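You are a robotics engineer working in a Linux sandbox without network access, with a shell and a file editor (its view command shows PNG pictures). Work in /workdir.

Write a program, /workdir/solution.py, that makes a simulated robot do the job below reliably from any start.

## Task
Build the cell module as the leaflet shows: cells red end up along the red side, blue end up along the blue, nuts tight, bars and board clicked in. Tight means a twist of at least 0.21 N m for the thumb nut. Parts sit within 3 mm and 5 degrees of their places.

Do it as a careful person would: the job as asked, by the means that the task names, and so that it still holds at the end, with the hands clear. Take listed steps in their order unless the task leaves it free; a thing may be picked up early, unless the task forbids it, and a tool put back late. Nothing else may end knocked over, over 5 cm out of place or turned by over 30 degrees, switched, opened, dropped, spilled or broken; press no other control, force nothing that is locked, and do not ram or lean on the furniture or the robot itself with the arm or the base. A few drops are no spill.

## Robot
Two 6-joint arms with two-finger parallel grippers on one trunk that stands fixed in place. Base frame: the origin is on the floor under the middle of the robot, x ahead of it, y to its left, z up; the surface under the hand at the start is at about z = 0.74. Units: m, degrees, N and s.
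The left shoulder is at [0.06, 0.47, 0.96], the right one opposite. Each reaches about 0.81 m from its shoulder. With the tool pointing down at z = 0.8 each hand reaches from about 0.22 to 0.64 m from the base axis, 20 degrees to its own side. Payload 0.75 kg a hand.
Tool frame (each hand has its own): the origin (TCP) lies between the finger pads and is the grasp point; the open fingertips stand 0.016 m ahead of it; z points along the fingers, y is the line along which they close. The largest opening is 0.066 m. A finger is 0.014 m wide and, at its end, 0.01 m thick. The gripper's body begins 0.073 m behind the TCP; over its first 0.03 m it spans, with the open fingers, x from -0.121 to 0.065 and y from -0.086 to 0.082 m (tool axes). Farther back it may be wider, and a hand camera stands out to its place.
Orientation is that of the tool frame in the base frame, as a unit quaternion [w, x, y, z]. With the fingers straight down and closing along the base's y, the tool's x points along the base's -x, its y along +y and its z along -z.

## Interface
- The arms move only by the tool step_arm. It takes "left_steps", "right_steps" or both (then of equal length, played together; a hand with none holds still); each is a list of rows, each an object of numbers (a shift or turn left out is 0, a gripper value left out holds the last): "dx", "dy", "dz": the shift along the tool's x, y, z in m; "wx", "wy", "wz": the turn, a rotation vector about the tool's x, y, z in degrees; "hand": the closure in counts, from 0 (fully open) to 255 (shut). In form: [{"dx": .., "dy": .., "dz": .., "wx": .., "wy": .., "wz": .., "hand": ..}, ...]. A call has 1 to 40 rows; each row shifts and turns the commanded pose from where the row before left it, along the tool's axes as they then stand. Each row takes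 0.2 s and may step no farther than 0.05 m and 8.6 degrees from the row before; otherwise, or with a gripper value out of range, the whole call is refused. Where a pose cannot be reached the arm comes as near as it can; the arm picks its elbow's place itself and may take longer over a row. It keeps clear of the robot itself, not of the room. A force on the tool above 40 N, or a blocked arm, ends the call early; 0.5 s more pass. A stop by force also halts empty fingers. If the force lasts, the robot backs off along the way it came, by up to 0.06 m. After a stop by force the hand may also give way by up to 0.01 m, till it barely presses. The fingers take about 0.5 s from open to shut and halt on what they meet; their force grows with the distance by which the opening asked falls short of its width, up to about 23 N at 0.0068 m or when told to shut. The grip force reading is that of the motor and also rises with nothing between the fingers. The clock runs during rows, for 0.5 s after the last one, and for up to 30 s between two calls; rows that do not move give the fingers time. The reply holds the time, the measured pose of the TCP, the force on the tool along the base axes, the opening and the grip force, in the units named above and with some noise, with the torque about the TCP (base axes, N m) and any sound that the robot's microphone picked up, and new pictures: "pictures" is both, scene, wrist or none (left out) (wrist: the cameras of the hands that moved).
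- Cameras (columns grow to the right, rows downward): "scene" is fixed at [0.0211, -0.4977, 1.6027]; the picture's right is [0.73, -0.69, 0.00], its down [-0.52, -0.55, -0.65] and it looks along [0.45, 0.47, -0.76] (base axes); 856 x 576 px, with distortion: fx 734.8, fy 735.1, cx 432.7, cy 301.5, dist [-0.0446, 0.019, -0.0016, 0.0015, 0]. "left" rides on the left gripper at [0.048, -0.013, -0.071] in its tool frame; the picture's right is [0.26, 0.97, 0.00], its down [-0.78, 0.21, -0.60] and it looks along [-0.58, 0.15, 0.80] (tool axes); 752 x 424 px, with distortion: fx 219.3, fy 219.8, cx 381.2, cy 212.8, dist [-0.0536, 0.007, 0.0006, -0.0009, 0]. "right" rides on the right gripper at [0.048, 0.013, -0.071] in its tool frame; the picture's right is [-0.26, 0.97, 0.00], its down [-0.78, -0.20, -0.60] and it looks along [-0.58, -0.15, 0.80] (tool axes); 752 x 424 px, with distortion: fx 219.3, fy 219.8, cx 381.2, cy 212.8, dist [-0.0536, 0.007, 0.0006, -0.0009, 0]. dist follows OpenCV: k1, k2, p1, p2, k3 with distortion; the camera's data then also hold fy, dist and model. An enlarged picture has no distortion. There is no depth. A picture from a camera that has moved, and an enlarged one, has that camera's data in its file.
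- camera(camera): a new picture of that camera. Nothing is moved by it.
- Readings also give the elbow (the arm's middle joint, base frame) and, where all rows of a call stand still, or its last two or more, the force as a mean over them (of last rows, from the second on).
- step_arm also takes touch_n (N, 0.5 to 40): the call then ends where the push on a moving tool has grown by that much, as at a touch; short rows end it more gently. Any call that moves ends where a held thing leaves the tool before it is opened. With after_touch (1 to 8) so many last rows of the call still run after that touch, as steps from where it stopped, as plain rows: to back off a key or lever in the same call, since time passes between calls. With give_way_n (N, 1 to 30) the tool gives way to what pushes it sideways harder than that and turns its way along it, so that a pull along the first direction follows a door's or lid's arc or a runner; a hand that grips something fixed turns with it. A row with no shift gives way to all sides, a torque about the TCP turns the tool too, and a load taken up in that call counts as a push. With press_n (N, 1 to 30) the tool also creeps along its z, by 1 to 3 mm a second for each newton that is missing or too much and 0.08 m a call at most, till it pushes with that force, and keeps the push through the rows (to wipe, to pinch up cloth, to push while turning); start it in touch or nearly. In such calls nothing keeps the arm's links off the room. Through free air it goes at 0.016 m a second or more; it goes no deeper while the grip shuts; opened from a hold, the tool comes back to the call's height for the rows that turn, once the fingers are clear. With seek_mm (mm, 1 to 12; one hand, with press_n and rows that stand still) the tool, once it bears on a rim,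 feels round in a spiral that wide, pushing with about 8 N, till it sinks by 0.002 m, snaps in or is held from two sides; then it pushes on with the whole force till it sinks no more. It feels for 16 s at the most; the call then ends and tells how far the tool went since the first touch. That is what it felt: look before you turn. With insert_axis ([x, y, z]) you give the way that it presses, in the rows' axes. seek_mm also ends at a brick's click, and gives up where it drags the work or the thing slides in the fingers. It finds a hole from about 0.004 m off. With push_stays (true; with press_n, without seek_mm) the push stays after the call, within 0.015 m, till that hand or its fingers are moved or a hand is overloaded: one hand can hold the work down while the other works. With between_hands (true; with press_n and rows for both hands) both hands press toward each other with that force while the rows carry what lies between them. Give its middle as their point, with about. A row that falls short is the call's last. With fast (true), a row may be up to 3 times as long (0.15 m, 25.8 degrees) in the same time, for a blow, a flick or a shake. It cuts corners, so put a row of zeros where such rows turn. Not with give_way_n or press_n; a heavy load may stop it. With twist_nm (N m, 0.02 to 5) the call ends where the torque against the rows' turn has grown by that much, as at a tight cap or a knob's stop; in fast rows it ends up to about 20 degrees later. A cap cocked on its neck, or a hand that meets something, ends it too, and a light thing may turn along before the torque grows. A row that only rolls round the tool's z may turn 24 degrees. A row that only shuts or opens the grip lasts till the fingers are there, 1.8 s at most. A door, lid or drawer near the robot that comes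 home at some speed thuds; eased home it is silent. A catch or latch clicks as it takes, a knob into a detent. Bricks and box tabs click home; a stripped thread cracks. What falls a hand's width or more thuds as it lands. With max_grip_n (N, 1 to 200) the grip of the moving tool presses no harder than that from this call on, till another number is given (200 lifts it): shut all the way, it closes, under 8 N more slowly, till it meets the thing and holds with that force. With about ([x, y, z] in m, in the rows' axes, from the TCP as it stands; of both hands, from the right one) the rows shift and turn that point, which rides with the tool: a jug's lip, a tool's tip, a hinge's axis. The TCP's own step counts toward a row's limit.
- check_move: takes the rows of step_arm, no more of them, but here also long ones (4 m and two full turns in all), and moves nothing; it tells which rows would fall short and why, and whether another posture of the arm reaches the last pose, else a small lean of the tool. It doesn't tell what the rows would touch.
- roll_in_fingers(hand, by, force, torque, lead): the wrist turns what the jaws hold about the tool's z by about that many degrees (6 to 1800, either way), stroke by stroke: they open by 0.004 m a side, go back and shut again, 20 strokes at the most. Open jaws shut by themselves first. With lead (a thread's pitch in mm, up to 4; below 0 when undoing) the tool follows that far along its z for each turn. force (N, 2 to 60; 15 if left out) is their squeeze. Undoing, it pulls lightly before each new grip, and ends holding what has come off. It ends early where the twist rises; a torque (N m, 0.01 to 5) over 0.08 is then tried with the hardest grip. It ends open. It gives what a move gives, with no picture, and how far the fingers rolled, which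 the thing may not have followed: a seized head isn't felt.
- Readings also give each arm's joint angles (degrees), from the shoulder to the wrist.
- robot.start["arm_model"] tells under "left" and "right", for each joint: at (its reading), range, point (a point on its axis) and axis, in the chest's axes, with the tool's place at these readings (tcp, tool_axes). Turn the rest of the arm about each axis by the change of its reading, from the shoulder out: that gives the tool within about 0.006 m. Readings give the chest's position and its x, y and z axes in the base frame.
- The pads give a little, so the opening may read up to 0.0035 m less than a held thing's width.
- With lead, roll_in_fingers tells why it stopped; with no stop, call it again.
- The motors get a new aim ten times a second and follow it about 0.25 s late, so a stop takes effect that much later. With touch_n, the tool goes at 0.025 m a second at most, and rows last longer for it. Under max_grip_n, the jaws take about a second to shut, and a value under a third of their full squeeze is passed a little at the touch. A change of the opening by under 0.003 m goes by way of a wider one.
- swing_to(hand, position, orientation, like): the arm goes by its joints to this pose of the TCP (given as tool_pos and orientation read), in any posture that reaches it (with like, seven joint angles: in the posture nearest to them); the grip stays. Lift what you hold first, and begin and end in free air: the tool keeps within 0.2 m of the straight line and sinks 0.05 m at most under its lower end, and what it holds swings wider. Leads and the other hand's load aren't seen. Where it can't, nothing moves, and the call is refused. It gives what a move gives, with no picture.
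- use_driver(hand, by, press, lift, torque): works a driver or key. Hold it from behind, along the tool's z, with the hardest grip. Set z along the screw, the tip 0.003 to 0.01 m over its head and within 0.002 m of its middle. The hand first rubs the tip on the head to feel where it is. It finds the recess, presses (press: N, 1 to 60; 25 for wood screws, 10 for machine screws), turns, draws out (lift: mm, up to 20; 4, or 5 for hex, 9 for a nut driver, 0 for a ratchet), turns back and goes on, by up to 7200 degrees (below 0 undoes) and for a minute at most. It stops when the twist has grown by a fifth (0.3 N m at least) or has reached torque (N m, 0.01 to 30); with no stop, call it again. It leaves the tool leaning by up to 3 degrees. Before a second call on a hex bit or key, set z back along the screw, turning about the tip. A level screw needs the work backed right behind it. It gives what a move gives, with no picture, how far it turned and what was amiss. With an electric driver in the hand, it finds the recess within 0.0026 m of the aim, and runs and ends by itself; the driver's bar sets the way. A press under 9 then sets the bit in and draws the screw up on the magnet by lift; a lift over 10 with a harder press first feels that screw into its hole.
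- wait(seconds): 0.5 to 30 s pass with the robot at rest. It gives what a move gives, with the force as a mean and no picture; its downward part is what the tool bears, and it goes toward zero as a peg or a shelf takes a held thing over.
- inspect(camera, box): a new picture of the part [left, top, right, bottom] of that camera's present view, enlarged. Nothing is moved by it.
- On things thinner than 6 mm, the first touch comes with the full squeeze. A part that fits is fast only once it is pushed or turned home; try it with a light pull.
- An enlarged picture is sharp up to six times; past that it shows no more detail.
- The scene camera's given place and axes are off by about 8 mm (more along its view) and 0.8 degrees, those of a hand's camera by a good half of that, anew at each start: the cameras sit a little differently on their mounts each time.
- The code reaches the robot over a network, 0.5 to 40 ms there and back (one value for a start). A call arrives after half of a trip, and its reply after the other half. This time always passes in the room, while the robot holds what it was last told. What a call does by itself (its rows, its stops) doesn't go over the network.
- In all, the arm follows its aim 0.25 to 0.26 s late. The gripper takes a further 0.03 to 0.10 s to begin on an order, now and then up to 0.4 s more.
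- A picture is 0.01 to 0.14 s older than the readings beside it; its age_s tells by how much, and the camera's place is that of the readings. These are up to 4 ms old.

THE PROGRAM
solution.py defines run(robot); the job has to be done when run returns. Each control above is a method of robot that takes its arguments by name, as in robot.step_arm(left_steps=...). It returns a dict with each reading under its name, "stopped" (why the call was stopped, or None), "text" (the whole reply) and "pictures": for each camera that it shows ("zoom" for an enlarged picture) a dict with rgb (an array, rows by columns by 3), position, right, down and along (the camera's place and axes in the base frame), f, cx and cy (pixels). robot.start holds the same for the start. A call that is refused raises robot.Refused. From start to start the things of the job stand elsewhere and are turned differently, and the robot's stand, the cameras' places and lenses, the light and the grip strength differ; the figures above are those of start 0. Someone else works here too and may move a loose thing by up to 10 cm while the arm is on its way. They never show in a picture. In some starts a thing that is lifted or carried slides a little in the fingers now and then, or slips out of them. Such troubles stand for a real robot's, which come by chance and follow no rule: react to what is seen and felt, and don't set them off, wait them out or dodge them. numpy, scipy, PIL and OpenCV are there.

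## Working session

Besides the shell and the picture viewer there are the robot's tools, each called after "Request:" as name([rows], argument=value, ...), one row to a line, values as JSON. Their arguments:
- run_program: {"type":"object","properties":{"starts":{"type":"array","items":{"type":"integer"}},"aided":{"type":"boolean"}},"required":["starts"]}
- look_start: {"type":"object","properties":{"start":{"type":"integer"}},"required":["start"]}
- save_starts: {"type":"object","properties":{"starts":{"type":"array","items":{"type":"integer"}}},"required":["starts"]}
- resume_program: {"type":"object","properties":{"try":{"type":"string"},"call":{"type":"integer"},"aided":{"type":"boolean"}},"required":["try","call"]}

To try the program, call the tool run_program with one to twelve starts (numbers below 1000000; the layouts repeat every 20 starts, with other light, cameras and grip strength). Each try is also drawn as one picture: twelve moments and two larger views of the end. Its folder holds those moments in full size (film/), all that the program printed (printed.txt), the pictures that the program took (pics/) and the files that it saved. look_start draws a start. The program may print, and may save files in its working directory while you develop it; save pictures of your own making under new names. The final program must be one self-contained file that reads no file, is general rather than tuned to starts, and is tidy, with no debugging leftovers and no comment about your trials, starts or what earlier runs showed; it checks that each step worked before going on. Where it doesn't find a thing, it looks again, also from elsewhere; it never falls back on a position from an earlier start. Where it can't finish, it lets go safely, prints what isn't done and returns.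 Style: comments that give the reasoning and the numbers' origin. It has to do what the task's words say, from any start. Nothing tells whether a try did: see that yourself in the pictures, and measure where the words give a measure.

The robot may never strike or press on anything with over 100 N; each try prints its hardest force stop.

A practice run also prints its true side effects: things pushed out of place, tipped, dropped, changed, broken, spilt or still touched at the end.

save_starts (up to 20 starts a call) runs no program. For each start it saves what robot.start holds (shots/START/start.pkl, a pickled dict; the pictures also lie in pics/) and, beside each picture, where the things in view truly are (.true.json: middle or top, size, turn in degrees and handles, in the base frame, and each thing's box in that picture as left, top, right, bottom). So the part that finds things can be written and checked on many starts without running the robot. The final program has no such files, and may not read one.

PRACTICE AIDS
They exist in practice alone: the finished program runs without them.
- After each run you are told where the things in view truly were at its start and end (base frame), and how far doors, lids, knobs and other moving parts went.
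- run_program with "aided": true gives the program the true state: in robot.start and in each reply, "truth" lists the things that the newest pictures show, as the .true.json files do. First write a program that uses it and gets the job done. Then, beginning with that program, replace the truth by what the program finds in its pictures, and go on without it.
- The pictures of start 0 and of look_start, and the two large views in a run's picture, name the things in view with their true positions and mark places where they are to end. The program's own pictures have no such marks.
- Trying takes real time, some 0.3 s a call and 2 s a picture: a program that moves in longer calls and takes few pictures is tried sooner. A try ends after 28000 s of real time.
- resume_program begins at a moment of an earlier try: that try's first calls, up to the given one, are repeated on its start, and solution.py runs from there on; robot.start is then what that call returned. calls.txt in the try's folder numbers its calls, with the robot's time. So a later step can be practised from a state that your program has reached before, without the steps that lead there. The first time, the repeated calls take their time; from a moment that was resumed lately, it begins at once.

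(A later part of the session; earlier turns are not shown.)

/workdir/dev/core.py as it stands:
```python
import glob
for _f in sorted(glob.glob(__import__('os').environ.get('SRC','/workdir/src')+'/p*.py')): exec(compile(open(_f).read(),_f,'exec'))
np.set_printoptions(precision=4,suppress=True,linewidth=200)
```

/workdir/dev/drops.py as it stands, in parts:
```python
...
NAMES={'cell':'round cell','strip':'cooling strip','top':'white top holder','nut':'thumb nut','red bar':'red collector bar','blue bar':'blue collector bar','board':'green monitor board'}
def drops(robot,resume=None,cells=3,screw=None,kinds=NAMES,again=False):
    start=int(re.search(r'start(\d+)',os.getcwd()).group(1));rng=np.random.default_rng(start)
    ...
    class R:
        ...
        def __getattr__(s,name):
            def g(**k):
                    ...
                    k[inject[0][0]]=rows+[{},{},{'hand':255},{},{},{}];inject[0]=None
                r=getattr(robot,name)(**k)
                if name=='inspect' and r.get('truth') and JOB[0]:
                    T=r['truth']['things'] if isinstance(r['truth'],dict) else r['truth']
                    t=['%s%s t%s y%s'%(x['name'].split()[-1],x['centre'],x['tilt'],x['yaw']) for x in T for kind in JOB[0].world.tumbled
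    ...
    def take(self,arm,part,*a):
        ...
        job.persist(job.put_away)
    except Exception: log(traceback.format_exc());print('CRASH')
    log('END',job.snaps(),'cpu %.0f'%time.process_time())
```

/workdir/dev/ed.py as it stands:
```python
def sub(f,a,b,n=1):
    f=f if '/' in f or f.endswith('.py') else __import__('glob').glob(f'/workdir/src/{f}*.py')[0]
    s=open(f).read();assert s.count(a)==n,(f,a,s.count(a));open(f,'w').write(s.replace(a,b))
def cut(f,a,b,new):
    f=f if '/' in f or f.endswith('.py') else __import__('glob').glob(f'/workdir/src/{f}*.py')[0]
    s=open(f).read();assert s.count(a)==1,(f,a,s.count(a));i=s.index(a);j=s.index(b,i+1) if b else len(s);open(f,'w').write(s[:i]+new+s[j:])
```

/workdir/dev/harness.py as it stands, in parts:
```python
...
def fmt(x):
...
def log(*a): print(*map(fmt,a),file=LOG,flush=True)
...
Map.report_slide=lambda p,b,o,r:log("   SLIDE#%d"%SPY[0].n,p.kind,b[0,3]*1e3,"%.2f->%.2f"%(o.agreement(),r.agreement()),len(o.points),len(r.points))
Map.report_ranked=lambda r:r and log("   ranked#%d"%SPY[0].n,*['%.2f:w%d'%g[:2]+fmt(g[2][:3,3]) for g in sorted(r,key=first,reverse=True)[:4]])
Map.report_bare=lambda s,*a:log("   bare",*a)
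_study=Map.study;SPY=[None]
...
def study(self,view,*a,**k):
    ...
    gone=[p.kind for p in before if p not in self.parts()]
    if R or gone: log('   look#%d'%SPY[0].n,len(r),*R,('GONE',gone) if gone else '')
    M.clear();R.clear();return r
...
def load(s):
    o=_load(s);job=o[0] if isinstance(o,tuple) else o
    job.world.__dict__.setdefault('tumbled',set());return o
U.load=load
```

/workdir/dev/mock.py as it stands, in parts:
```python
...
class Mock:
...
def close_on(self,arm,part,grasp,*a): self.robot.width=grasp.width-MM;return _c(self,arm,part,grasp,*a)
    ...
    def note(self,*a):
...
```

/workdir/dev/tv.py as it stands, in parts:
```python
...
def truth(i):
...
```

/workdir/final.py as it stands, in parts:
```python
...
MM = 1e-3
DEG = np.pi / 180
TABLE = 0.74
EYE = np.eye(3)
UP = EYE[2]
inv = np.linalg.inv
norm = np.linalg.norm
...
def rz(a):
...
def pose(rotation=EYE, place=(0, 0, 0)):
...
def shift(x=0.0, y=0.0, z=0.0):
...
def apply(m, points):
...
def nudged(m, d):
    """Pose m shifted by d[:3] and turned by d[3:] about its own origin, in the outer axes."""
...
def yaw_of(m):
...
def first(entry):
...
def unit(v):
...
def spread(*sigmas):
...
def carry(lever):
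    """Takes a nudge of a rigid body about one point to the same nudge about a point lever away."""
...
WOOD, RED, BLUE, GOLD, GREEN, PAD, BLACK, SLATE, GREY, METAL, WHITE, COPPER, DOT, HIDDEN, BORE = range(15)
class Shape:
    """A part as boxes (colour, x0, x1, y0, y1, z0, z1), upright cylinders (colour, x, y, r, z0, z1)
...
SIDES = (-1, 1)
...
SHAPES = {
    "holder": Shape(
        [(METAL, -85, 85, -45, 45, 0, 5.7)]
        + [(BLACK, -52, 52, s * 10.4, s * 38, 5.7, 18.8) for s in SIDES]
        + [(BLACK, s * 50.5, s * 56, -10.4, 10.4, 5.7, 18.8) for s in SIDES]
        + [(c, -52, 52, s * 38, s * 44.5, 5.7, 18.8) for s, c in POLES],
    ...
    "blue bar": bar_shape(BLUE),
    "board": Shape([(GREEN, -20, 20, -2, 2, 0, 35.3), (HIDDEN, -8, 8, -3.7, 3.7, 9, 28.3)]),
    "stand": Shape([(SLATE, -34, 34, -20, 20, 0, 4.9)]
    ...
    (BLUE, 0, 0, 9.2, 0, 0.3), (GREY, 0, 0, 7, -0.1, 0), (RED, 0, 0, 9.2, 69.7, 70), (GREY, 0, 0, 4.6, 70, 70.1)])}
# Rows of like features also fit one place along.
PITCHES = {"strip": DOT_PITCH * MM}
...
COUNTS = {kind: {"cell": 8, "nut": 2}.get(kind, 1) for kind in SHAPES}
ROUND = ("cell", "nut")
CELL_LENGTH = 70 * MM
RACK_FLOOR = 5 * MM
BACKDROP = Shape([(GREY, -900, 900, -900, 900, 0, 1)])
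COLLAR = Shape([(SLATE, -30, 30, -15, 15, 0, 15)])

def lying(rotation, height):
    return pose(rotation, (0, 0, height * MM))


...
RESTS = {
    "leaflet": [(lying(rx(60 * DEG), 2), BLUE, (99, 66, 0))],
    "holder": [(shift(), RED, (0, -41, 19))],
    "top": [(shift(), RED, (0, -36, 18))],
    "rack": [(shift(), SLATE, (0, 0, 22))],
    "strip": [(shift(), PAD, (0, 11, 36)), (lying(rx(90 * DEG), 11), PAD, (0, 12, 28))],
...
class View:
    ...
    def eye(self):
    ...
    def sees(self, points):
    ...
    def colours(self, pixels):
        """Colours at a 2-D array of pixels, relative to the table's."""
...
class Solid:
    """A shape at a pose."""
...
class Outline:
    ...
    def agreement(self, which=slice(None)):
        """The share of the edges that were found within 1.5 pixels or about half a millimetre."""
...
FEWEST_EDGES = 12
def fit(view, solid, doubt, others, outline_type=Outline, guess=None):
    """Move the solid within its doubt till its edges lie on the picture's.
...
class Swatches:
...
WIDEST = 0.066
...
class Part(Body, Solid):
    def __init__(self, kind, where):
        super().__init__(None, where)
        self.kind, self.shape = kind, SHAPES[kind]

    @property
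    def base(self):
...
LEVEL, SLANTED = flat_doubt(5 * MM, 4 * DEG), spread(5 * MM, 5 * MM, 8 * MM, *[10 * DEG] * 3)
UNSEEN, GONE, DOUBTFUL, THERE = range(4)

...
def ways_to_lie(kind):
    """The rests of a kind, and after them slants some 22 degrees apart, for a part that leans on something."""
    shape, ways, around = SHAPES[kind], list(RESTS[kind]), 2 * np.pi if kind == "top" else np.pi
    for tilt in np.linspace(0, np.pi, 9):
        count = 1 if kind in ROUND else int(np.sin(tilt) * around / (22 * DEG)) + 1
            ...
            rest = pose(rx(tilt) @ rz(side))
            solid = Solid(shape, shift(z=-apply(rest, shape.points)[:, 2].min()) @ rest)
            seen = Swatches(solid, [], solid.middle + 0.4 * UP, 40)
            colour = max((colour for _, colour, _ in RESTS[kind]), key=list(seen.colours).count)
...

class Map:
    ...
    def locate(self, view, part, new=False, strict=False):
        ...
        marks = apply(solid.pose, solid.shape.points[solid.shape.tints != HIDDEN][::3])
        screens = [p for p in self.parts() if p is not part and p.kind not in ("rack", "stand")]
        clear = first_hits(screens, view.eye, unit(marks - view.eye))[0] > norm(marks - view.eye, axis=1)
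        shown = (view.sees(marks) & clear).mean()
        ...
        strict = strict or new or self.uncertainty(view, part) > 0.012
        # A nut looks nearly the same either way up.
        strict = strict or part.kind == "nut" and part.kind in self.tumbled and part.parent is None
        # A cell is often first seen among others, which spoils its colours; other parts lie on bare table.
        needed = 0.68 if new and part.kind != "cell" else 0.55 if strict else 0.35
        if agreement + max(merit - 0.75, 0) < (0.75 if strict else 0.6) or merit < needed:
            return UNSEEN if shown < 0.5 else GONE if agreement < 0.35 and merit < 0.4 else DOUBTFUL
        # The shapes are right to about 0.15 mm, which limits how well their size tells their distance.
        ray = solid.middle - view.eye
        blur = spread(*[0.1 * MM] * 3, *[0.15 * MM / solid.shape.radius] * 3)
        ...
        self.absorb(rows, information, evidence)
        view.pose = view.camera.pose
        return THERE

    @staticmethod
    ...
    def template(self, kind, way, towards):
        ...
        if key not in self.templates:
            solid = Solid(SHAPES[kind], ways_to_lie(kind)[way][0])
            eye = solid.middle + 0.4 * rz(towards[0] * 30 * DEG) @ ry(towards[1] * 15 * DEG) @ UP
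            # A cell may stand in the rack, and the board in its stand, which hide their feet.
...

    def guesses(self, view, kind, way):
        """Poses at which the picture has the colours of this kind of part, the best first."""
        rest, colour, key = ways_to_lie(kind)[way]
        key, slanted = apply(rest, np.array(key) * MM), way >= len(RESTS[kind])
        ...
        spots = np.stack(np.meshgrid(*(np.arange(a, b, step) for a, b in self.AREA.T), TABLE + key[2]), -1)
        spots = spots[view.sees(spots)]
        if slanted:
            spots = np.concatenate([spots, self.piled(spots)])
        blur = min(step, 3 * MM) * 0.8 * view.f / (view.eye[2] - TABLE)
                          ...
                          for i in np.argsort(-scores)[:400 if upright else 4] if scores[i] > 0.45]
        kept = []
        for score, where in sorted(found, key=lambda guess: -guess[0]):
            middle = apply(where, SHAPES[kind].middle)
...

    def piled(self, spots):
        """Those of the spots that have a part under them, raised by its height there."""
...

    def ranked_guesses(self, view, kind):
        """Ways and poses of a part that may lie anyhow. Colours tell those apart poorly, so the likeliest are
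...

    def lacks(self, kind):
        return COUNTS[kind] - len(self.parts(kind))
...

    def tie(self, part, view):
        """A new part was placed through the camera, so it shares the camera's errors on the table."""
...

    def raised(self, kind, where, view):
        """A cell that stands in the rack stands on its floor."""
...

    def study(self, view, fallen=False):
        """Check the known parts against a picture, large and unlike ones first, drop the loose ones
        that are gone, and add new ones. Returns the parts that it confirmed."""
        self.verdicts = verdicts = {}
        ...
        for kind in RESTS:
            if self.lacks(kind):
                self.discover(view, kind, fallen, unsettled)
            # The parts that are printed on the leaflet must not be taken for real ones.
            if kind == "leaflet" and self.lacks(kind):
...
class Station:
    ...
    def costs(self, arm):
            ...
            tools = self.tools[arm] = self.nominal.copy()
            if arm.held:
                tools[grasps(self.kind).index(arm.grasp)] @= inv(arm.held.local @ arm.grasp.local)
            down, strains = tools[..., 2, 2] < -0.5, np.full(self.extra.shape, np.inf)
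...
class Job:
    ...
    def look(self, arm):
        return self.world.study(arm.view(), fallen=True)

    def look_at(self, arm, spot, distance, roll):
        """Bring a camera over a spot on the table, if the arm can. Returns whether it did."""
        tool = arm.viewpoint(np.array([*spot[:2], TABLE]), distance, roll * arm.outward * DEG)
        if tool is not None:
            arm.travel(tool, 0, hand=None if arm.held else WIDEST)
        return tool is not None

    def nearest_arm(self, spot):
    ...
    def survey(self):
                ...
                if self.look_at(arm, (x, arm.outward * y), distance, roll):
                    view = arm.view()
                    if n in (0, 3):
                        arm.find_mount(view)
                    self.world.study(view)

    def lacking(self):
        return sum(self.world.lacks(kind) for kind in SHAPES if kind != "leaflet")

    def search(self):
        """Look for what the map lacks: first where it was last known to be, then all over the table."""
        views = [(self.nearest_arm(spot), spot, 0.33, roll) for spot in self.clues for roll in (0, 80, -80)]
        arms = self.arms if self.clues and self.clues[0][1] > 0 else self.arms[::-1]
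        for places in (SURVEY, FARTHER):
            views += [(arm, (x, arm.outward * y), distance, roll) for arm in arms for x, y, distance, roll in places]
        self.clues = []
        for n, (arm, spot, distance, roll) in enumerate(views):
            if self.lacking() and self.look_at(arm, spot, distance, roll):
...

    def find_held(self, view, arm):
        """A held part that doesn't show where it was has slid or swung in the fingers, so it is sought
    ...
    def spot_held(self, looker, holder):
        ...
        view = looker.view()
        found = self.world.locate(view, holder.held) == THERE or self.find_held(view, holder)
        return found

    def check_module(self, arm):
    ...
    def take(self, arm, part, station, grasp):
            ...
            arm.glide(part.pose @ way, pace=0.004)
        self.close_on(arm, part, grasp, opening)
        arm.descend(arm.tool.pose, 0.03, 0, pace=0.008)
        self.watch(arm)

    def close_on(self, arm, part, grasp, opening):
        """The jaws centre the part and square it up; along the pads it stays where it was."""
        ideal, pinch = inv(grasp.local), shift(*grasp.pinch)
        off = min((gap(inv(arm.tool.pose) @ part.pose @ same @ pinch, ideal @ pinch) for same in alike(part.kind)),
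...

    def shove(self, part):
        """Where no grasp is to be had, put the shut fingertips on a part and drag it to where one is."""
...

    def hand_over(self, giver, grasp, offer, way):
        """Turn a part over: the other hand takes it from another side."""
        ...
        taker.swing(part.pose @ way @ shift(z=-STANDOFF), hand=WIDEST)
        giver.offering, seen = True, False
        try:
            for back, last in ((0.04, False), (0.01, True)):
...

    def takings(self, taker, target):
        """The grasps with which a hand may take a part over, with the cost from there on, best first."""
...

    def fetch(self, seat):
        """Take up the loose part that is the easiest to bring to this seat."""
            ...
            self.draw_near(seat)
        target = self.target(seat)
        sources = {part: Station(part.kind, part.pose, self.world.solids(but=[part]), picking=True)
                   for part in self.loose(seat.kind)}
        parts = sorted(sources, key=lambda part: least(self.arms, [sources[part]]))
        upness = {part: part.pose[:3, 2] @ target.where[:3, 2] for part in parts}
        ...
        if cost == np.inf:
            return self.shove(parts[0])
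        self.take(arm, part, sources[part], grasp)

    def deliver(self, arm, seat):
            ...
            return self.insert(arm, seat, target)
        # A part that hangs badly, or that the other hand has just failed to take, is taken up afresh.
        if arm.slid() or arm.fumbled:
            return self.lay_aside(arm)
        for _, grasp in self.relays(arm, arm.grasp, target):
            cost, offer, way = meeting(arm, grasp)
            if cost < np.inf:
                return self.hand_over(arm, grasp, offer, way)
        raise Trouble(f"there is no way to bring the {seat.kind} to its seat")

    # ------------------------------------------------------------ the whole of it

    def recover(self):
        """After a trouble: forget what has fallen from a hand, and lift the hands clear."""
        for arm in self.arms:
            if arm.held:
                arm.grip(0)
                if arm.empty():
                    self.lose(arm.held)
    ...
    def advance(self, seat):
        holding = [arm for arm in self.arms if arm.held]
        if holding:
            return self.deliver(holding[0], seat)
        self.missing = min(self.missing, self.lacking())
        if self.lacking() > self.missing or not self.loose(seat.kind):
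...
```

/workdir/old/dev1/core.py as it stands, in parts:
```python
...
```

View /workdir/v/a.png

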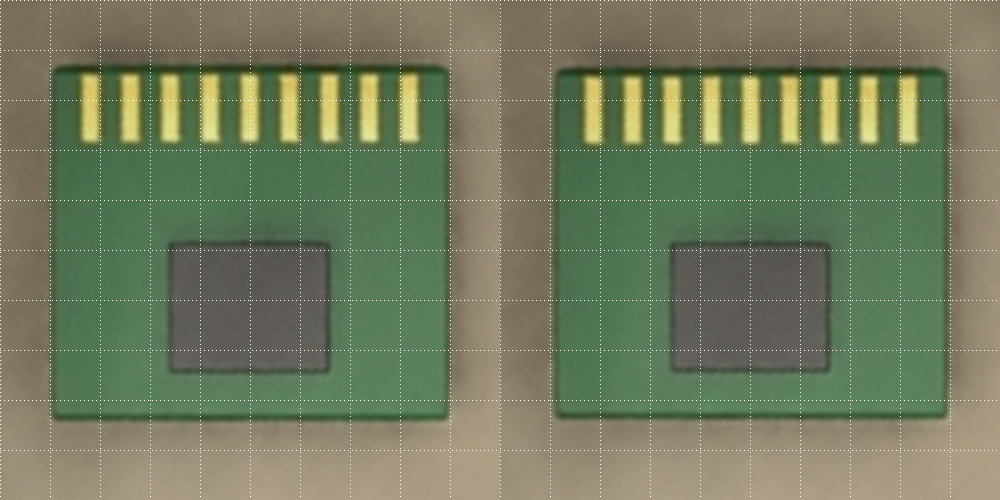

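```bash
cd /workdir; cat > /tmp/e.py <<'E'
from ed import *
# ---- shapes
sub('p2','''    "board": Shape([(GREEN, -20, 20, -2, 2, 0, 35.3), (HIDDEN, -8, 8, -3.7, 3.7, 9, 28.3)]),''',
'''    "board": Shape([(GREEN, -20, 20, -2, 2, 0, 35.3), (HIDDEN, -8, 8, -3.6, 3.6, 17.5, 30.5)]),''')
sub('p2','''# Rows of like features''','''# A face that lies upwards shows its own colours. The board's chip and the strip's band of bare metal
# tell their two edges apart; the strip's edges are those of its pad, whatever the metal round it mirrors.
FALLEN = {
    "board": Shape([(GREEN, -20, 20, -2, 2, 0, 35.3), (SLATE, -8, 8, -3.6, 3.6, 17.5, 30.5),
                    (HIDDEN, -17.5, 17.5, -2.1, 2.1, -0.1, 8)]),
    "strip": Shape([(WOOD, -50, 50, -10, 10, 0, 44), (HIDDEN, -49, 49, -10.1, 10.1, 0.5, 14.5),
                    (METAL, -46, 46, -10.2, 10.2, 2, 13)]
                   + [(PAD, -48, 48, s * 10, s * 12.4, 18, 39.8) for s in SIDES]),
}
# Rows of like features''')
sub('p2','''def lying(rotation, height):''','''def shape_of(kind, where):
    return FALLEN[kind] if kind in FALLEN and abs(where[2, 1]) > 0.6 else SHAPES[kind]


def lying(rotation, height):''')
# ---- map
sub('p5','''        self.kind, self.shape = kind, SHAPES[kind]

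''','''        self.kind, self.sightings = kind, 0

    @property
    def shape(self):
        return shape_of(self.kind, self.pose)

''')
sub('p5','''    shape, ways, around = SHAPES[kind], list(RESTS[kind]), 2 * np.pi if kind == "top" else np.pi
''','''    ways, around = list(RESTS[kind]), 2 * np.pi if kind == "top" else np.pi
''')
sub('p5','''            solid = Solid(shape, shift(z=-apply(rest, shape.points)[:, 2].min()) @ rest)
''','''            solid = Solid(shape_of(kind, rest), shift(z=-apply(rest, SHAPES[kind].points)[:, 2].min()) @ rest)
''')
sub('p5','''        # A nut looks nearly the same either way up.
        strict = strict or part.kind == "nut" and part.kind in self.tumbled and part.parent is None
        # A cell is often first seen among others, which spoils its colours; other parts lie on bare table.
        needed = 0.68 if new and part.kind != "cell" else 0.55 if strict else 0.35
''','''        # A cell is often first seen among others, which spoils its colours; other parts lie on bare table.
        needed = 0.68 if new and part.kind != "cell" else 0.55 if strict else 0.35
        # Held up in the air, the strip mirrors the room, so its edges alone have to tell.
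        if view.backdrop and part.kind == "strip" and agreement > 0.75:
            needed = 0
''')
sub('p5','''        view.pose = view.camera.pose
        return THERE
''','''        view.pose, part.sightings = view.camera.pose, part.sightings + 1
        return THERE
''')
sub('p5','''            solid = Solid(SHAPES[kind], ways_to_lie(kind)[way][0])
''','''            rest = ways_to_lie(kind)[way][0]
            solid = Solid(shape_of(kind, rest), rest)
''')
sub('p5','''    def guesses(self, view, kind, way):
        """Poses at which the picture has the colours of this kind of part, the best first."""
''','''    def guesses(self, view, kind, way=0, near=None):
        """Scores and poses, the best first, at which the picture has the colours of a part that the map lacks."""
''')
sub('p5','''        spots = spots[view.sees(spots)]
        if slanted:
''','''        spots = spots[view.sees(spots) & (near is None or norm((spots - near)[..., :2], axis=-1) < 0.07)]
        if slanted:
''')
cut('p5','''        kept = []
        for score, where in sorted(found''','''    def piled(''','''        kept, known = [], [part for part in self.parts() if part.kind not in HOUSINGS]
        for score, where in sorted(found, key=first, reverse=True):
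            middle = apply(where, SHAPES[kind].middle)
            if all(norm(middle - other) > 0.018 or where[:3, 2] @ axis < 0 for other, axis in kept):
                kept.append((middle, where[:3, 2]))
                where = where if slanted else self.raised(kind, where, view)
                if all(part.distance(apply(where, [SHAPES[kind].middle]))[0] > 4 * MM for part in known):
                    yield score, where

''')
cut('p5','    def ranked_guesses(','    def lacks(','''    def judge(self, views, kind, where, doubt):
        """Fit a guess to each picture in turn, and then to each again. Returns how well its edges and
        colours then agree on average (2 at best), and where it has got to."""
        others, scores = self.solids(), []
        for view in views * min(len(views), 2):
            solid = Solid(shape_of(kind, where), where)
            outline, information, evidence = fit(view, solid, doubt + BETWEEN_VIEWS, others)
            softer = inv(np.eye(6) + information @ BETWEEN_VIEWS)
            doubt = doubt @ inv(np.eye(6) + softer @ information @ doubt)
            where = nudged(where, doubt @ softer @ evidence)
            shown = len(outline.points) >= FEWEST_EDGES
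            scores.append(outline.agreement() + Swatches(solid, others, view.eye, 30).merit(view) if shown else 1.1)
        return np.mean(scores[-len(views):]), where

    def best_guess(self, views, kind, near=None):
        """Score, pose and doubt of the likeliest way for a part to lie that may lie anyhow."""
        rests, best = len(RESTS[kind]), (0, None, None)
        for ways, doubt in ((range(rests), LEVEL), (range(rests, len(ways_to_lie(kind))), SLANTED)):
            for view in views if best[0] < 1.8 else ():
                found = [guess for way in ways for guess in itertools.islice(self.guesses(view, kind, way, near), 3)]
                for _, where in sorted(found, key=first, reverse=True)[:18 // len(views)]:
                    score, where = self.judge([view] + [v for v in views if v is not view], kind, where, doubt)
                    solid = Solid(SHAPES[kind], where)
                    # A slant is freer to fit than a rest, and unlikely with nothing to lean on.
                    if doubt is SLANTED:
                        score -= 0.05 + 15 * clearance(solid, self.solids())
                    score -= 40 * max(TABLE - 4 * MM - apply(where, solid.shape.points)[:, 2].min(), 0)
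                    best = max(best, (score, where, doubt), key=first)
                    Map.report_guess(score, where, doubt is SLANTED)  # dev
        Map.report_ranked(kind, len(views))  # dev
        return best

    def enter(self, view, kind, where, doubt):
        """Add a part that was placed through a camera, and so shares that camera's errors on the table."""
        part = self.add(Part(kind, where), doubt)
        part.score = 1
        ray = where[:3, 3] - view.eye
        onto = np.zeros((6, 6))
        onto[:3, :3], onto[5, 5] = EYE - np.outer(ray, UP) / ray[2], 1
        self.derive(part, onto @ carry(ray) @ view.camera.leverage(), doubt)
        return part

    def discover(self, view, kind, unsettled):
        """Add the parts of this kind that the picture shows as they are laid out, and that the map lacks."""
        failures = 0
        for _, where in self.guesses(view, kind):
            middle = apply(where, [SHAPES[kind].middle])
            if any(p.distance(middle)[0] < (0.04 if p in unsettled else 4 * MM) for p in self.parts(kind)
                   if kind not in HOUSINGS):
                continue
            new = [self.enter(view, kind, where, LEVEL)]
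            if kind == "board" and self.lacks("stand"):
                new.append(self.add(Part("stand", shift(z=-6 * MM)), flat_doubt(MM, DEG)))
                new[1].parent = new[0]
            if self.locate(view, new[0], new=True) == THERE:
                for stand in new[1:]:
                    self.rebase(stand, None)
            else:
                failures += 1
                for part in new:
                    self.remove(part)
            if failures == 5 or not self.lacks(kind):
                break

''')
cut('p5','    def tie(','    def raised(','')
sub('p5','''    def study(self, view, fallen=False):''','''    def study(self, view):''')
sub('p5','''            if self.lacks(kind):
                self.discover(view, kind, fallen, unsettled)
''','''            if self.lacks(kind) and kind not in self.tumbled:
                self.discover(view, kind, unsettled)
''')
sub('p5','''p.kind not in ("rack", "stand")]
        clear''','''p.kind not in HOUSINGS]
        clear''')
sub('p5','''UNSEEN, GONE, DOUBTFUL''','''# How far two pictures of one part disagree on its place, since the arm has moved in between.
BETWEEN_VIEWS = spread(*[1.2 * MM] * 3, *[0.5 * DEG] * 3)
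UNSEEN, GONE, DOUBTFUL''')
sub('p2','''ROUND = ("cell", "nut")
''','''ROUND = ("cell", "nut")
HOUSINGS = ("rack", "stand")
CARRIED = ("strip", "cell", "top", "nut", "red bar", "blue bar", "board")
''')
# ---- plan
sub('p8','''            if arm.held:
                tools[''','''            if arm.held and arm.held.kind == self.kind:
                tools[''')
# ---- job
sub('p9','''        return self.world.study(arm.view(), fallen=True)

''','''        view = arm.view()
        self.world.study(view)
        return view

''')
sub('p9','''        if tool is not None:
            arm.travel(tool, 0, hand=None if arm.held else WIDEST)
        return tool is not None
''','''        if tool is None or clearance(Solid(hand_shape(66), tool), self.world.parts("leaflet")) < 0.01:
            return False
        arm.travel(tool, 0, hand=None if arm.held else WIDEST)
        return True
''')
sub('p9','''                    self.world.study(view)

    def lacking(self):''','''                    self.world.study(view)
        # What only one picture has shown may be a look-alike, such as a part that is printed on the leaflet.
        for part in self.world.parts():
            arm = self.nearest_arm(part.middle)
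            for roll in (0, 70):
                if part.kind in CARRIED and part.sightings < 2 and self.look_at(arm, part.middle, 0.33, roll):
                    self.look(arm)
            if part.kind in CARRIED and part.sightings < 2 and part in self.world.parts():
                self.note("phantom", part.kind, part.middle)
                self.world.remove(part)

    def lacking(self):''')
cut('p9','''        self.clues = []
        for n, (arm''','''    def find_held(''','''        self.clues, examined = [], []
        for arm, spot, distance, roll in views:
            if self.lacking() and self.look_at(arm, spot, distance, roll):
                view = self.look(arm)
                for kind in filter(self.world.lacks, CARRIED):
                    self.examine(view, kind, examined)
        self.missing = self.lacking()
        self.note("searched", [kind for kind in SHAPES if self.world.lacks(kind)])

    def examine(self, view, kind, examined):
        """One picture can't tell how a fallen part lies, so what looks like one is viewed from three
        sides, each some 22 degrees off the upright."""
        score, where, _ = self.world.best_guess([view], kind)
        if score < 1.15:
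            return
        spot = apply(where, SHAPES[kind].middle)
        if sum(norm(spot - other) < 0.04 for other in examined) > 1:
            return
        examined.append(spot)
        arm, views = self.nearest_arm(spot), [view]
        ahead = rz(np.arctan2(*(spot - arm.shoulder)[1::-1]))
        for offset, roll in (((-0.02, 0.11, 0), 0), ((-0.02, -0.11, 0), 0), ((-0.1, 0, 0), 75)):
            if self.look_at(arm, spot + ahead @ offset, 0.28, roll):
                views.append(self.look(arm))
        score, where, doubt = self.world.best_guess(views[-3:], kind, spot)
        if score > 1.35 and self.world.lacks(kind):
            self.world.enter(views[-1], kind, where, doubt / 9)
            self.world.tumbled.add(kind)
            self.note("recognised", kind, score)

    def watch(self, arm):
        """Look at the held part and at what lies under it on the table. Returns the view."""
        view = self.look(arm)
        if self.world.verdicts.get(arm.held) != THERE:
            self.find_held(view, arm)
        return view

''')
sub('p9','''        found = self.world.locate(view, holder.held) == THERE or self.find_held(view, holder)
''','''        found = self.world.locate(view, holder.held) == THERE
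        found = found or holder.held.kind == "cell" and self.find_held(view, holder)
''')
sub('p9','''        self.close_on(arm, part, grasp, opening)
        arm.descend(arm.tool.pose, 0.03, 0, pace=0.008)
''','''        try:
            self.close_on(arm, part, grasp, opening)
        except Trouble:
            self.lose(part)
            raise
        arm.descend(arm.tool.pose, 0.03, 0, pace=0.008)
''')
cut('p9','    def shove(','    def hand_over(','''    def clear_away(self, part):
        """Take up a part in any way at all, to put it where there is more room and reach."""
        source = Station(part.kind, part.pose, self.world.solids(but=[part]), picking=True)
        cost, arm, grasp = choose(self.arms, [source])
        self.shunned.append(part.middle)
        self.note("clear", part.kind, cost, part.middle)
        if cost < np.inf:
            return self.take(arm, part, source, grasp)
        try:
            self.rake(part)
        finally:
            if part in self.world.parts():
                self.lose(part)

    def rakings(self, part):
        """Costs and moves by which a part can be pushed over the table, to more room and nearer an arm."""
        others = self.world.solids(but=[part])
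        room = min(clearance(part, others), 3 * MM)
        for angle in np.arange(0, 360, 20) * DEG:
            rooms = []
            for move in np.outer((0.02, 0.04, 0.06, 0.08), rz(angle)[:, 0]):
                rooms.append(clearance(Solid(part.shape, shift(*move) @ part.pose), others, 0.03))
                end = part.middle + move
                if rooms[-1] < room or end[0] < min(part.middle[0], 0.3):
                    break
                if len(rooms) > 1 and rooms[1] > 0:
                    far = norm((end - self.nearest_arm(end).shoulder)[:2])
                    yield 80 * max(far - 0.5, 0) + 80 * max(abs(end[1]) - 0.45, 0) - 200 * np.mean(rooms), move

    def rake(self, part):
        """Where no grasp is to be had, put the shut fingertips down behind a part and push it along."""
        solids, skin, best = self.world.solids(), apply(part.pose, part.shape.skin), (np.inf,)
        for gain, move in sorted(self.rakings(part), key=first):
            for back, rise in itertools.product((0.016, 0.028, 0.044), (1.5 * MM, 7 * MM, 17 * MM)):
                level = max(skin[:, 2].min(), TABLE) + rise
                if gain + 100 * back < best[0] - 2 and level < skin[:, 2].max() - 2 * MM:
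                    start = part.middle + (((skin - part.middle) @ unit(move)).min() - back) * unit(move)
                    station, stroke = Station("point", shift(*start[:2], level), solids), move + back * unit(move)
                    cost, arm, grasp = choose(self.arms, [station])
                    if cost < np.inf:
                        tool = station.best(arm, grasp)[1]
                        hand = Solid(hand_shape(0), shift(*stroke) @ tool)
                        cost += arm.strain(hand.pose) if clearance(hand, self.world.solids(but=[part])) else np.inf
                        best = min(best, (gain + 100 * back + cost / 2, arm, tool, stroke), key=first)
        if best[0] == np.inf:
            raise Trouble(f"the {part.kind} lies where no hand can get at it")
        _, arm, tool, stroke = best
        way = inv(part.pose) @ tool
        self.note("shove", part.kind, arm.side, tool[2, 2], part.middle, tool[:3, 3], stroke)
        arm.travel(tool, 0.09, hand=WIDEST)
        self.approach(arm, part, way, 4 * MM)
        arm.descend(part.pose @ way, 0.008, 0.09, hand=0)
        arm.descend(part.pose @ way, 0, 0.008, pace=0.004)
        arm.glide(shift(*stroke) @ part.pose @ way, pace=0.004, free=False)
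        arm.descend(shift(*-0.01 * unit(stroke)) @ arm.tool.pose, 0.04, 0, pace=0.006)
        part.local = shift(*stroke / 2) @ part.local

    def lay_aside(self, arm):
        """Put the held part down within easy reach: upright if it can stand and the hand can manage that,
        else on its side, and at the worst as it hangs in the fingers."""
        part, hanging = arm.held, pose(DOWN) @ arm.held.local
        rests = [rest for rest, _, _ in RESTS[part.kind][part.kind == "board":]]
        rests.append(shift(z=max(-apply(hanging, part.shape.points)[:, 2].min(), 0.018)) @ hanging)
        for rest in rests:
            spots = self.spots(part, rest)
            for spot in sorted(spots, key=lambda spot: least([arm], [spot], arm.grasp) + 3 * least(self.arms, [spot])):
                if spot.best(arm, arm.grasp)[0] < np.inf:
                    return self.set_down(arm, spot)
        raise Trouble(f"there is no room to put the {part.kind} down")

''')
sub('p9','''        giver.offering, seen = True, False
''','''        # A cell may swing far between the pads, so it has to be seen; other parts are held more squarely.
        giver.offering, seen = True, part.kind != "cell"
''')
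cut('p9','    def takings(','    def fetch(','''    def takings(self, giver, giving, target):
        """The grasps with which the other hand may take a part over, with the cost from there on, best first."""
        ideal, listed = choose(self.arms, [target])[0], []
        for grasp in grasps(target.kind):
            if (target.where @ grasp.local)[2, 2] < -0.8:
                by_table = np.inf if target.kind == "board" else ideal + DETOUR + 1
                listed.append((grasp.cost + min(target.best(giver.other, grasp)[0], by_table), grasp))
        return ((cost, grasp) for cost, grasp in sorted(listed, key=first) if cost < np.inf and passes(giving, grasp))

    def by_way_of_hands(self, source, target, giver):
        """Cost, arm and grasp of the best way to take up a part that the other hand has to take over."""
        best, rest = (np.inf, None, None), choose(self.arms, [target])[0] + 2 * DETOUR
        for bound, _, grasp in sorted(choices([giver], [source], None), key=first):
            cost = grasp.cost + source.best(giver, grasp)[0] if bound + rest < best[0] else np.inf
            if cost + rest < best[0]:
                onward = next(self.takings(giver, grasp, target), [np.inf])[0]
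                best = min(best, (cost + onward + 2 * DETOUR, giver, grasp), key=first)
        return best

    def obstacle(self, target):
        """A loose part that has fallen onto the module, or that keeps the hands from this seat."""
        loose = [part for kind in CARRIED for part in self.loose(kind)]
        for part in loose:
            if (np.abs(apply(inv(self.holder.pose), part.middle)[:2]) < (0.085, 0.045)).all():
                return part
        if choose(self.arms, [target])[0] == np.inf:
            return min(loose, key=lambda part: norm(part.middle - target.where[:3, 3]), default=None)

''')
sub('p9','''        target = self.target(seat)
        sources =''','''        target = self.target(seat)
        if obstacle := self.obstacle(target):
            return self.clear_away(obstacle)
        sources =''')
sub('p9','''            return self.shove(parts[0])
''','''            return self.clear_away(parts[0])
''')
cut('p9','''        # A part that hangs badly''','''    # ------------------------------------------------------------ the whole''','''        # A part that hangs badly, or that the other hand has just failed to take, is taken up afresh.
        for _, grasp in () if arm.slid() or arm.fumbled else self.takings(arm, arm.grasp, target):
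            cost, offer, way = meeting(arm, grasp)
            if cost < np.inf:
                return self.hand_over(arm, grasp, offer, way)
        self.lay_aside(arm)

''')
sub('p9','''        holding = [arm for arm in self.arms if arm.held]
        if holding:
            return self.deliver(holding[0], seat)
''','''        for arm in self.arms:
            if arm.held:
                return self.deliver(arm, seat) if arm.held.kind == seat.kind else self.lay_aside(arm)
''')
# ---- harness
cut('/workdir/dev/harness.py','Map.report_ranked=','Map.report_bare','''G=[]
def tilt_yaw(w): return 't%.0f y%.0f'%(np.degrees(np.arccos(np.clip(w[2,2],-1,1))),np.degrees(yaw_of(w)))
Map.report_guess=lambda *a:G.append(a)
def report_ranked(kind,n):
    if G: log("   ranked#%d"%SPY[0].n,kind,'x%d'%n,*['%.2f%s'%(g[0],'RS'[g[2]])+fmt(apply(g[1],SHAPES[kind].middle))+tilt_yaw(g[1]) for g in sorted(G,key=first,reverse=True)[:4 if n>1 else 2]])
    G.clear()
Map.report_ranked=report_ranked
''')
sub('/workdir/dev/harness.py','''    job.world.__dict__.setdefault('tumbled',set());return o''','''    job.world.__dict__.setdefault('tumbled',set())
    for b in job.world.bodies: b.__dict__.setdefault('sightings',3)
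    return o''')
sub('/workdir/dev/drops.py','''                r=getattr(robot,name)(**k)
''','''                r=getattr(robot,name)(**k)
                if r.get('clock',0)>cap: raise Cap()
''')
sub('/workdir/dev/drops.py','''def drops(robot,resume=None,cells=3,screw=None,kinds=NAMES,again=False):''','''class Cap(Exception): pass
def drops(robot,resume=None,cells=3,screw=None,kinds=NAMES,again=False,cap=2400):''')
sub('/workdir/dev/drops.py','''    except Exception: log(''','''    except Cap: log('SKIP cap')
    except Exception: log(''')
E
PYTHONPATH=dev python /tmp/e.py; grep -n "return new + \|fallen\|\.tie(" src/*.py; cat dev/mock.py
```

```text
src/p5_map.py:454:        return new + [part for part in known if verdicts.get(part) == THERE]
src/p8_plan.py:24:# The later holds of each kind are for a part that has fallen over, and leave room for the other hand.
src/p9_job.py:129:        """One picture can't tell how a fallen part lies, so what looks like one is viewed from three
src/p9_job.py:625:        """A loose part that has fallen onto the module, or that keeps the hands from this seat."""
src/p9_job.py:680:        """After a trouble: forget what has fallen from a hand, and lift the hands clear."""
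"""kinematic dry run of the planner on saved layouts, with the true map and no pictures"""
from tv import *
import sys,traceback
class Mock:
    Refused=Exception
    def __init__(s,st):
        s.start=st;s.p={k:pose_in(st,k) for k in('left','right')};s.w={k:.066 for k in s.p};s.rows=0;s.job=None;s.low=1;s.where=''
    def reply(s):
        r={'stopped':None,'text':''}
        for k,p in s.p.items():
            r[k+'_tool_pos']=p[:3,3];r[k+'_orientation']=np.roll(Rotation.from_matrix(p[:3,:3]).as_quat(),1);r[k+'_grip_width']=s.w[k];r[k+'_joint angles']=[0]*7
        return r
    def swing_to(s,**k): return s.reply()
    def step_arm(s,**k):
        for side in s.p:
            for row in k.get(side+'_steps',[]):
                d=np.array([row.get(n,0) for n in('dx','dy','dz','wx','wy','wz')]);s.rows+=1
                assert norm(d[:3])<.05 and norm(d[3:])<8.6
                s.p[side]=s.p[side]@pose(turn(d[3:]*DEG),d[:3])
                if 'hand' in row: s.w[side]=.066*(1-row['hand']/255) if row['hand']<255 else s.width
                if CHECK:
                    arm=[a for a in s.job.arms if a.side==side][0]
                    hand=Solid(hand_shape(round(s.w[side]/MM)),s.p[side])
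                    obs=[p.snapshot() for p in s.job.world.parts() if p not in(arm.held,arm.other.held,s.part)]
                    c=clearance(hand,obs+[Solid(hand_shape(round(s.w[arm.other.side]/MM)),s.p[arm.other.side])])
                    if c<s.low: s.low=c;s.where=[f.name for f in traceback.extract_stack() if 'p9' in f.filename][-1]+':'+s.kind
        return s.reply()
import os;CHECK=int(os.environ.get('CHECK',0));TOPPLE=int(os.environ.get('TOPPLE',0))
Arm.BIAS=Arm.BAND=np.zeros(6)
Arm.learn_friction=lambda *a:None
def sink(self,base,force,*a): self.glide(base);self.snaps+=force>10;return 0.
Arm.sink=sink
Arm.view=lambda *a:None;Map.bare=lambda *a:True;Job.check_module=lambda *a:None;Job.screw=lambda s,seat,l:s.draw_near(seat)
Arm.roll=lambda *a:None;Job.confirm=lambda *a:None
Map.study=lambda self,*a,**k:self.parts();Map.locate=lambda *a,**k:THERE
_c=Job.close_on
def close_on(self,arm,part,grasp,*a): self.robot.width=grasp.width-MM;return _c(self,arm,part,grasp,*a)
Job.close_on=close_on
_t=Job.take
def take(self,arm,part,*a): self.robot.part=part;return _t(self,arm,part,*a)
Job.take=take
def go(i):
    st=pickle.load(open(f'/workdir/shots/{i}/start.pkl','rb'));R=Mock(st);job=R.job=Job(R);out=[];t=time.time();R.part=None
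    for p in truth(i): job.world.add(p,np.eye(6)*1e-8)
    def note(self,*a):
        if a[0]=='TROUBLE': out.append(' !%s '%a[1])
        if a[0]=='fetch': out.append(' %s:'%(a[1][:2]))
        if a[0]=='deliver': out.append('>%s%d'%(a[1][0],a[2])+('T' if a[4]<a[3] else 'H' if a[3]==np.inf else '(%.0f)'%a[3]*int(a[3]>4)))
    Job.note=note
    if TOPPLE:
        for k in('strip','red bar','board','nut','cell'):
            p=job.world.parts(k)[0];p.local=pose(rz(yaw_of(p.pose)),[*p.pose[:2,3],TABLE])@RESTS[k][-1][0]
            if k=='board': job.world.remove(job.world.parts('stand')[0])
    Job.survey=Job.search=lambda s:None
    _f=Job.fill
    def fill(s,seat): R.kind=seat.kind;_f(s,seat)
    Job.fill=fill
    try: job.build();job.put_away()
    except Trouble as e: out.append(' STOP %s '%e)
    Job.fill=_f
    print(i,'%.0fs rows %.0fs low %.1f %s'%(time.time()-t,R.rows*.2,R.low/MM,R.where),''.join(out),flush=True)
if __name__=='__main__':
    for i in (map(int,sys.argv[1:]) if sys.argv[1:] else range(20)): go(i)
```

```bash
cd /workdir; cat > /tmp/e.py <<'E'
from ed import *
sub('p5','''        return new + [part for part in known if verdicts.get(part) == THERE]
''','')
sub('p5','''        that are gone, and add new ones. Returns the parts that it confirmed."""''','''        that are gone, and add new ones."""''')
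sub('/workdir/dev/harness.py','''log('   look#%d'%SPY[0].n,len(r),*R''','''log('   look#%d'%SPY[0].n,list(self.verdicts.values()).count(THERE),*R''')
sub('/workdir/dev/mock.py','''Map.study=lambda self,*a,**k:self.parts();''','''Map.study=lambda self,*a,**k:setattr(self,'verdicts',{p:THERE for p in self.parts()});Job.lose=lambda s,p:None;''')
sub('/workdir/dev/mock.py','''        if a[0]=='fetch':''','''        if a[0]=='clear': out.append(' CLEAR %s %.0f'%(a[1][:2],a[2]))
        if a[0]=='shove': out.append(' SHOVE %s'%np.round(a[-1][:2]*1e3));R.part=job.world.parts(a[1])[0]
        if a[0]=='fetch':''')
sub('/workdir/dev/mock.py','''            if k=='board': job.world.remove(job.world.parts('stand')[0])''','''            if k=='board':
                if TOPPLE==1: job.world.remove(job.world.parts('stand')[0])
                else: p.local=job.world.parts('stand')[0].pose@shift(0,.04*(-1)**i,0)@pose(rz(i*.1+np.pi*(i%2==0)))@shift(y=.017)@RESTS[k][-1][0]''')
E
PYTHONPATH=dev python /tmp/e.py; cd dev; (CHECK=1 TOPPLE=2 timeout 560 python mock.py 0 1 2 3 4 5 6 7 8 9 > /tmp/m1.txt 2>&1 &  CHECK=1 TOPPLE=2 timeout 560 python mock.py 10 11 12 13 14 15 16 17 18 19 > /tmp/m2.txt 2>&1; wait); cat /tmp/m1.txt /tmp/m2.txt | cut -c1-420
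```

```text
0 65s rows 571s low 2.6 insert:cell  st:>l24H>r0T st:>r0 ce:>r16 ce:>l16 ce:>l8 ce:>l0 ce:>l0H>r0 ce:>l0H>r0 ce:>r16H>l0 ce:>l90H>r0 to:>r0 nu:>r0 nu:>r52H>l0 re:>r0H>l0T re:>l16 bl:>r0 bo:>r0H>l8
1 54s rows 564s low 2.5 take:board  st:>r-8H>l32T st:>l0 ce:>l0 ce:>l0 ce:>l0 ce:>l0 ce:>l0H>r16 ce:>l0H>r8 ce:>l0H>r8 ce:>l-90H>r0 to:>r8 nu:>r-32T nu:>l0 nu:>l74H>r0 re:>r24H>l0 bl:>r16 bo:>r8H>l0
2 77s rows 785s low 0.2 rake:nut  st:>l24H>r8T st:>r0 ce:>l16 ce:>l24(5) ce:>l0T ce:>r0 ce:>l0T ce:>r0 ce:>l0H>r0 ce:>l0H>r0 ce:>l-90H>r0 ce:>r52H>l0T ce:>r0 to:>r0 nu:>r8T nu:>r0 CLEAR nu inf SHOVE [-74.  62.] CLEAR nu inf SHOVE [-74.  62.] CLEAR nu inf SHOVE [-90.  33.] CLEAR nu 9>l-90H nu:>l52H>r0 re:>r0H>l0T re:>r0 bl:>r0 bo:>r-8H>l-32(12)
3 93s rows 792s low 1.5 take:board  st:>l24H>r0T st:>r0 ce:>r8 ce:>r16 ce:>r16 ce:>l16T ce:>r0 ce:>l0H>r0 ce:>l0H>r0 ce:>r24H>l0T ce:>l16T ce:>r0 ce:>l90H>r0 to:>r0 nu:>r8T nu:>r0 CLEAR nu 7>r52T nu:>r0 re:>r0H>l0T re:>l32(7) bl:>r0 CLEAR bo 15>r8H CLEAR bo 1>r0H CLEAR bo 1>r0H CLEAR bo 1>r0H CLEAR bo 1>r0H CLEAR bo 1>r0H CLEAR bo 1>r0H CLEAR bo 1>r0H CLEAR bo 1>r0H CLEAR bo 1>r0H STOP the board didn't get to its sea
4 141s rows 667s low 0.1 draw_near:nut  st:>r0H>l24T st:>l0 ce:>l0 ce:>l0 ce:>l0 ce:>l0 ce:>l0H>r-16(4) ce:>l0H>r0T ce:>l0 ce:>l8H>r0T ce:>l0 ce:>l-90H>r0T ce:>l0 to:>r16 nu:>r32T nu:>l16T nu:>l0 nu:>r74H>l0 re:>r-24H>l0 bl:>r24(4) CLEAR bo inf !the board lies where no hand can get at it  CLEAR bo inf !the board lies where no hand can get at it  CLEAR bo inf !the board lies where no hand can get at it  CLEAR bo inf !
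5 86s rows 694s low 0.3 let_go:cell  st:>l40H>r32T st:>r0 ce:>r16 ce:>l16T ce:>r16 ce:>r24(5) ce:>l16T ce:>r16 ce:>l0H>r0 ce:>l0H>r0 ce:>l0H>r0 ce:>l-90H>r0 to:>r0 nu:>r0 nu:>r74H>l0T nu:>r32T nu:>r0 re:>r0H>l0T re:>l24(6) bl:>r8 bo:>r32H>l32(6)
10 88s rows 755s low 2.5 insert:cell  st:>r8H>l16T st:>r-16 ce:>r32(6) ce:>l8T ce:>r8 ce:>l8T ce:>r8 ce:>l8T ce:>r8 ce:>l0H>r0 ce:>l0H>r0 ce:>l32H>r0 ce:>l90H>r0 to:>r0 nu:>r0 nu:>r74H>l0T nu:>r0 re:>r0H>l0T re:>r0 bl:>r-8 CLEAR bo inf SHOVE [-48.  83.] bo:>r32H>l24(5)
11 69s rows 721s low 0.3 let_go:cell  st:>l32H>r0T st:>r0 ce:>l-8 ce:>l16 ce:>l24(5) ce:>l0T ce:>r8 ce:>l0H>r0 ce:>l0H>r0 ce:>l0H>r0 ce:>l90H>r0 to:>r0 nu:>r24T nu:>l0 nu:>r52H>l0T nu:>r16T nu:>r0 re:>r0H>l0T re:>r24 bl:>r0 CLEAR bo inf SHOVE [-48. -83.] bo:>r0H>l16(4)
12 54s rows 643s low 0.3 let_go:cell  st:>l32H>r0T st:>r0 ce:>l8 ce:>l16 ce:>l16 ce:>l24(5) ce:>l0H>r0 ce:>l0H>r0 ce:>l0H>r0 ce:>l90H>r0 to:>r0 nu:>r8T nu:>r0 nu:>r52H>l0T nu:>r0 re:>r0H>l0T re:>r8 bl:>r8 CLEAR bo inf SHOVE [-17. -95.] bo:>r0H>l24(4)
13 89s rows 683s low 0.0 close_on:strip  st:>l52H>r16T st:>r-16 ce:>l0 ce:>l0 ce:>l0 ce:>l0 ce:>l0H>r24 ce:>l0H>r16 ce:>l16H>r8 ce:>l90H>r0 to:>r24(4) nu:>r16T nu:>l16T nu:>l0 CLEAR nu 8>r90H CLEAR nu 6>r52T nu:>r0 re:>r0H>l0T re:>l0 bl:>r24(5) CLEAR bo inf SHOVE [-48.  83.] bo:>r-32H>l-24(7)
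14 110s rows 546s low 0.3 let_go:cell  st:>l24H>r0T st:>r0 ce:>r16 ce:>l16 ce:>l24(4) ce:>l24(6) ce:>l0H>r0 ce:>l0H>r0 ce:>l0H>r0 ce:>l90H>r0 to:>r0 nu:>r0 CLEAR nu 11>r-90H CLEAR nu 6>r52T nu:>r0 re:>r0H>l0T re:>l24(5) bl:>r0 CLEAR bo inf !the board lies where no hand can get at it  CLEAR bo inf !the board lies where no hand can get at it  CLEAR bo inf !the board lies where no hand can get at it  CLEAR bo inf !the b
15 68s rows 553s low 0.0 close_on:strip  st:>l52H>r-8 ce:>l0 ce:>r0 ce:>l0 ce:>l8 ce:>l0H>r0 ce:>l0H>r0 ce:>l0H>r0 ce:>l-90H>r0 to:>r0 nu:>r0 CLEAR nu 6>r52T nu:>r0 re:>r24H>l0 bl:>r0 CLEAR bo inf SHOVE [ -22. -122.] bo:>r0H>l8
16 42s rows 283s low 0.0 close_on:strip  st:>l52H>r-8 ce:>l0 ce:>l0 ce:>l8 ce:>l8 ce:>l0H>r0 ce:>l0H>r0 ce:>l0H>r0 CLEAR ce inf !the cell lies where no hand can get at it  CLEAR ce inf !the cell lies where no hand can get at it  CLEAR ce inf !the cell lies where no hand can get at it  CLEAR ce inf !the cell lies where no hand can get at it  CLEAR ce inf !the cell lies where no hand can get at it  STOP the cell lies w
```

```bash
cd /workdir; cat > /tmp/e.py <<'E'
from ed import *
cut('p9','    def lay_aside(','    def hand_over(','''    def lay_aside(self, arm, target=None):
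        """Put the held part down: upright if it can stand and the hand can manage that, else on its side,
        and at the worst as it hangs in the fingers. It goes within reach of the hand that will bring it to
        its seat or, where it has to be turned over for that, of the other."""
        part, hanging = arm.held, pose(DOWN) @ arm.held.local
        rests = [rest for rest, _, _ in RESTS[part.kind][part.kind == "board":]]
        rests.append(shift(z=max(-apply(hanging, part.shape.points)[:, 2].min(), 0.018)) @ hanging)
        seater = target and choose(self.arms, [target])[1]
        for rest in rests:
            heirs = [seater if rest[2, 2] * target.where[2, 2] > 0.9 else seater.other] if seater else self.arms
            spots = {spot: least([arm], [spot], arm.grasp) + 2 * min(least(heirs, [spot]), 20)
                     + 20 * min(norm(spot.where[:3, 3] - heir.shoulder) for heir in heirs)
                     for spot in self.spots(part, rest)}
            for spot in sorted(spots, key=spots.get):
                if spot.best(arm, arm.grasp)[0] < np.inf:
                    return self.set_down(arm, spot)
        raise Trouble(f"there is no room to put the {part.kind} down")

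''')
sub('p9','''                return self.hand_over(arm, grasp, offer, way)
        self.lay_aside(arm)
''','''                return self.hand_over(arm, grasp, offer, way)
        self.lay_aside(arm, target)
''')
sub('/workdir/dev/mock.py','''R.part=job.world.parts(a[1])[0]''','''R.part=min(job.world.parts(a[1]),key=lambda p:norm(p.middle-a[4]));R.move=a[-1]''')
sub('/workdir/dev/mock.py','''Job.lose=lambda s,p:None;''','''Job.lose=lambda s,p:p.correct(np.r_[s.robot.__dict__.pop('move',np.zeros(3))*.25,0,0,0]);''')
E
PYTHONPATH=dev python /tmp/e.py; cd dev; cat > /tmp/x.py <<'E'
from tv import *
for i in (4,14,16):
    P=truth(i)
    st=[p for p in P if p.kind=='stand'][0];b=[p for p in P if p.kind=='board'][0]
    b.local=st.pose@shift(0,.04*(-1)**i,0)@pose(rz(i*.1+np.pi*(i%2==0)))@shift(y=.017)@RESTS['board'][-1][0]
    print(i,st.middle,b.middle,[(p.kind,round(clearance(b,[p],.1)*1e3)) for p in P if p is not b and clearance(b,[p],.1)<.1])
    c=[p for p in P if p.kind=='cell'][0];c.local=pose(rz(yaw_of(c.pose)),[*c.pose[:2,3],TABLE])@RESTS['cell'][-1][0]
    print('  cell',c.middle,[(p.kind,round(clearance(c,[p],.1)*1e3)) for p in P if p is not c and clearance(c,[p],.05)<.05])
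E
PYTHONPATH=$PYTHONPATH:/workdir/dev python /tmp/x.py
```

```text
4 [0.599  0.033  0.7475] [0.6382 0.0227 0.7435] [('nut', 94), ('stand', 0)]
  cell [0.3172 0.3828 0.7505] [('cell', 41), ('rack', 13)]
14 [ 0.639  -0.082   0.7475] [ 0.6785 -0.0891  0.7435] [('nut', 91), ('stand', 0)]
  cell [0.3296 0.3826 0.7505] []
16 [ 0.565  -0.006   0.7475] [0.5961 0.0191 0.7435] [('strip', 70), ('stand', 0)]
  cell [0.345  0.3325 0.7505] [('cell', 15), ('cell', 26), ('cell', 42), ('rack', 0)]
```

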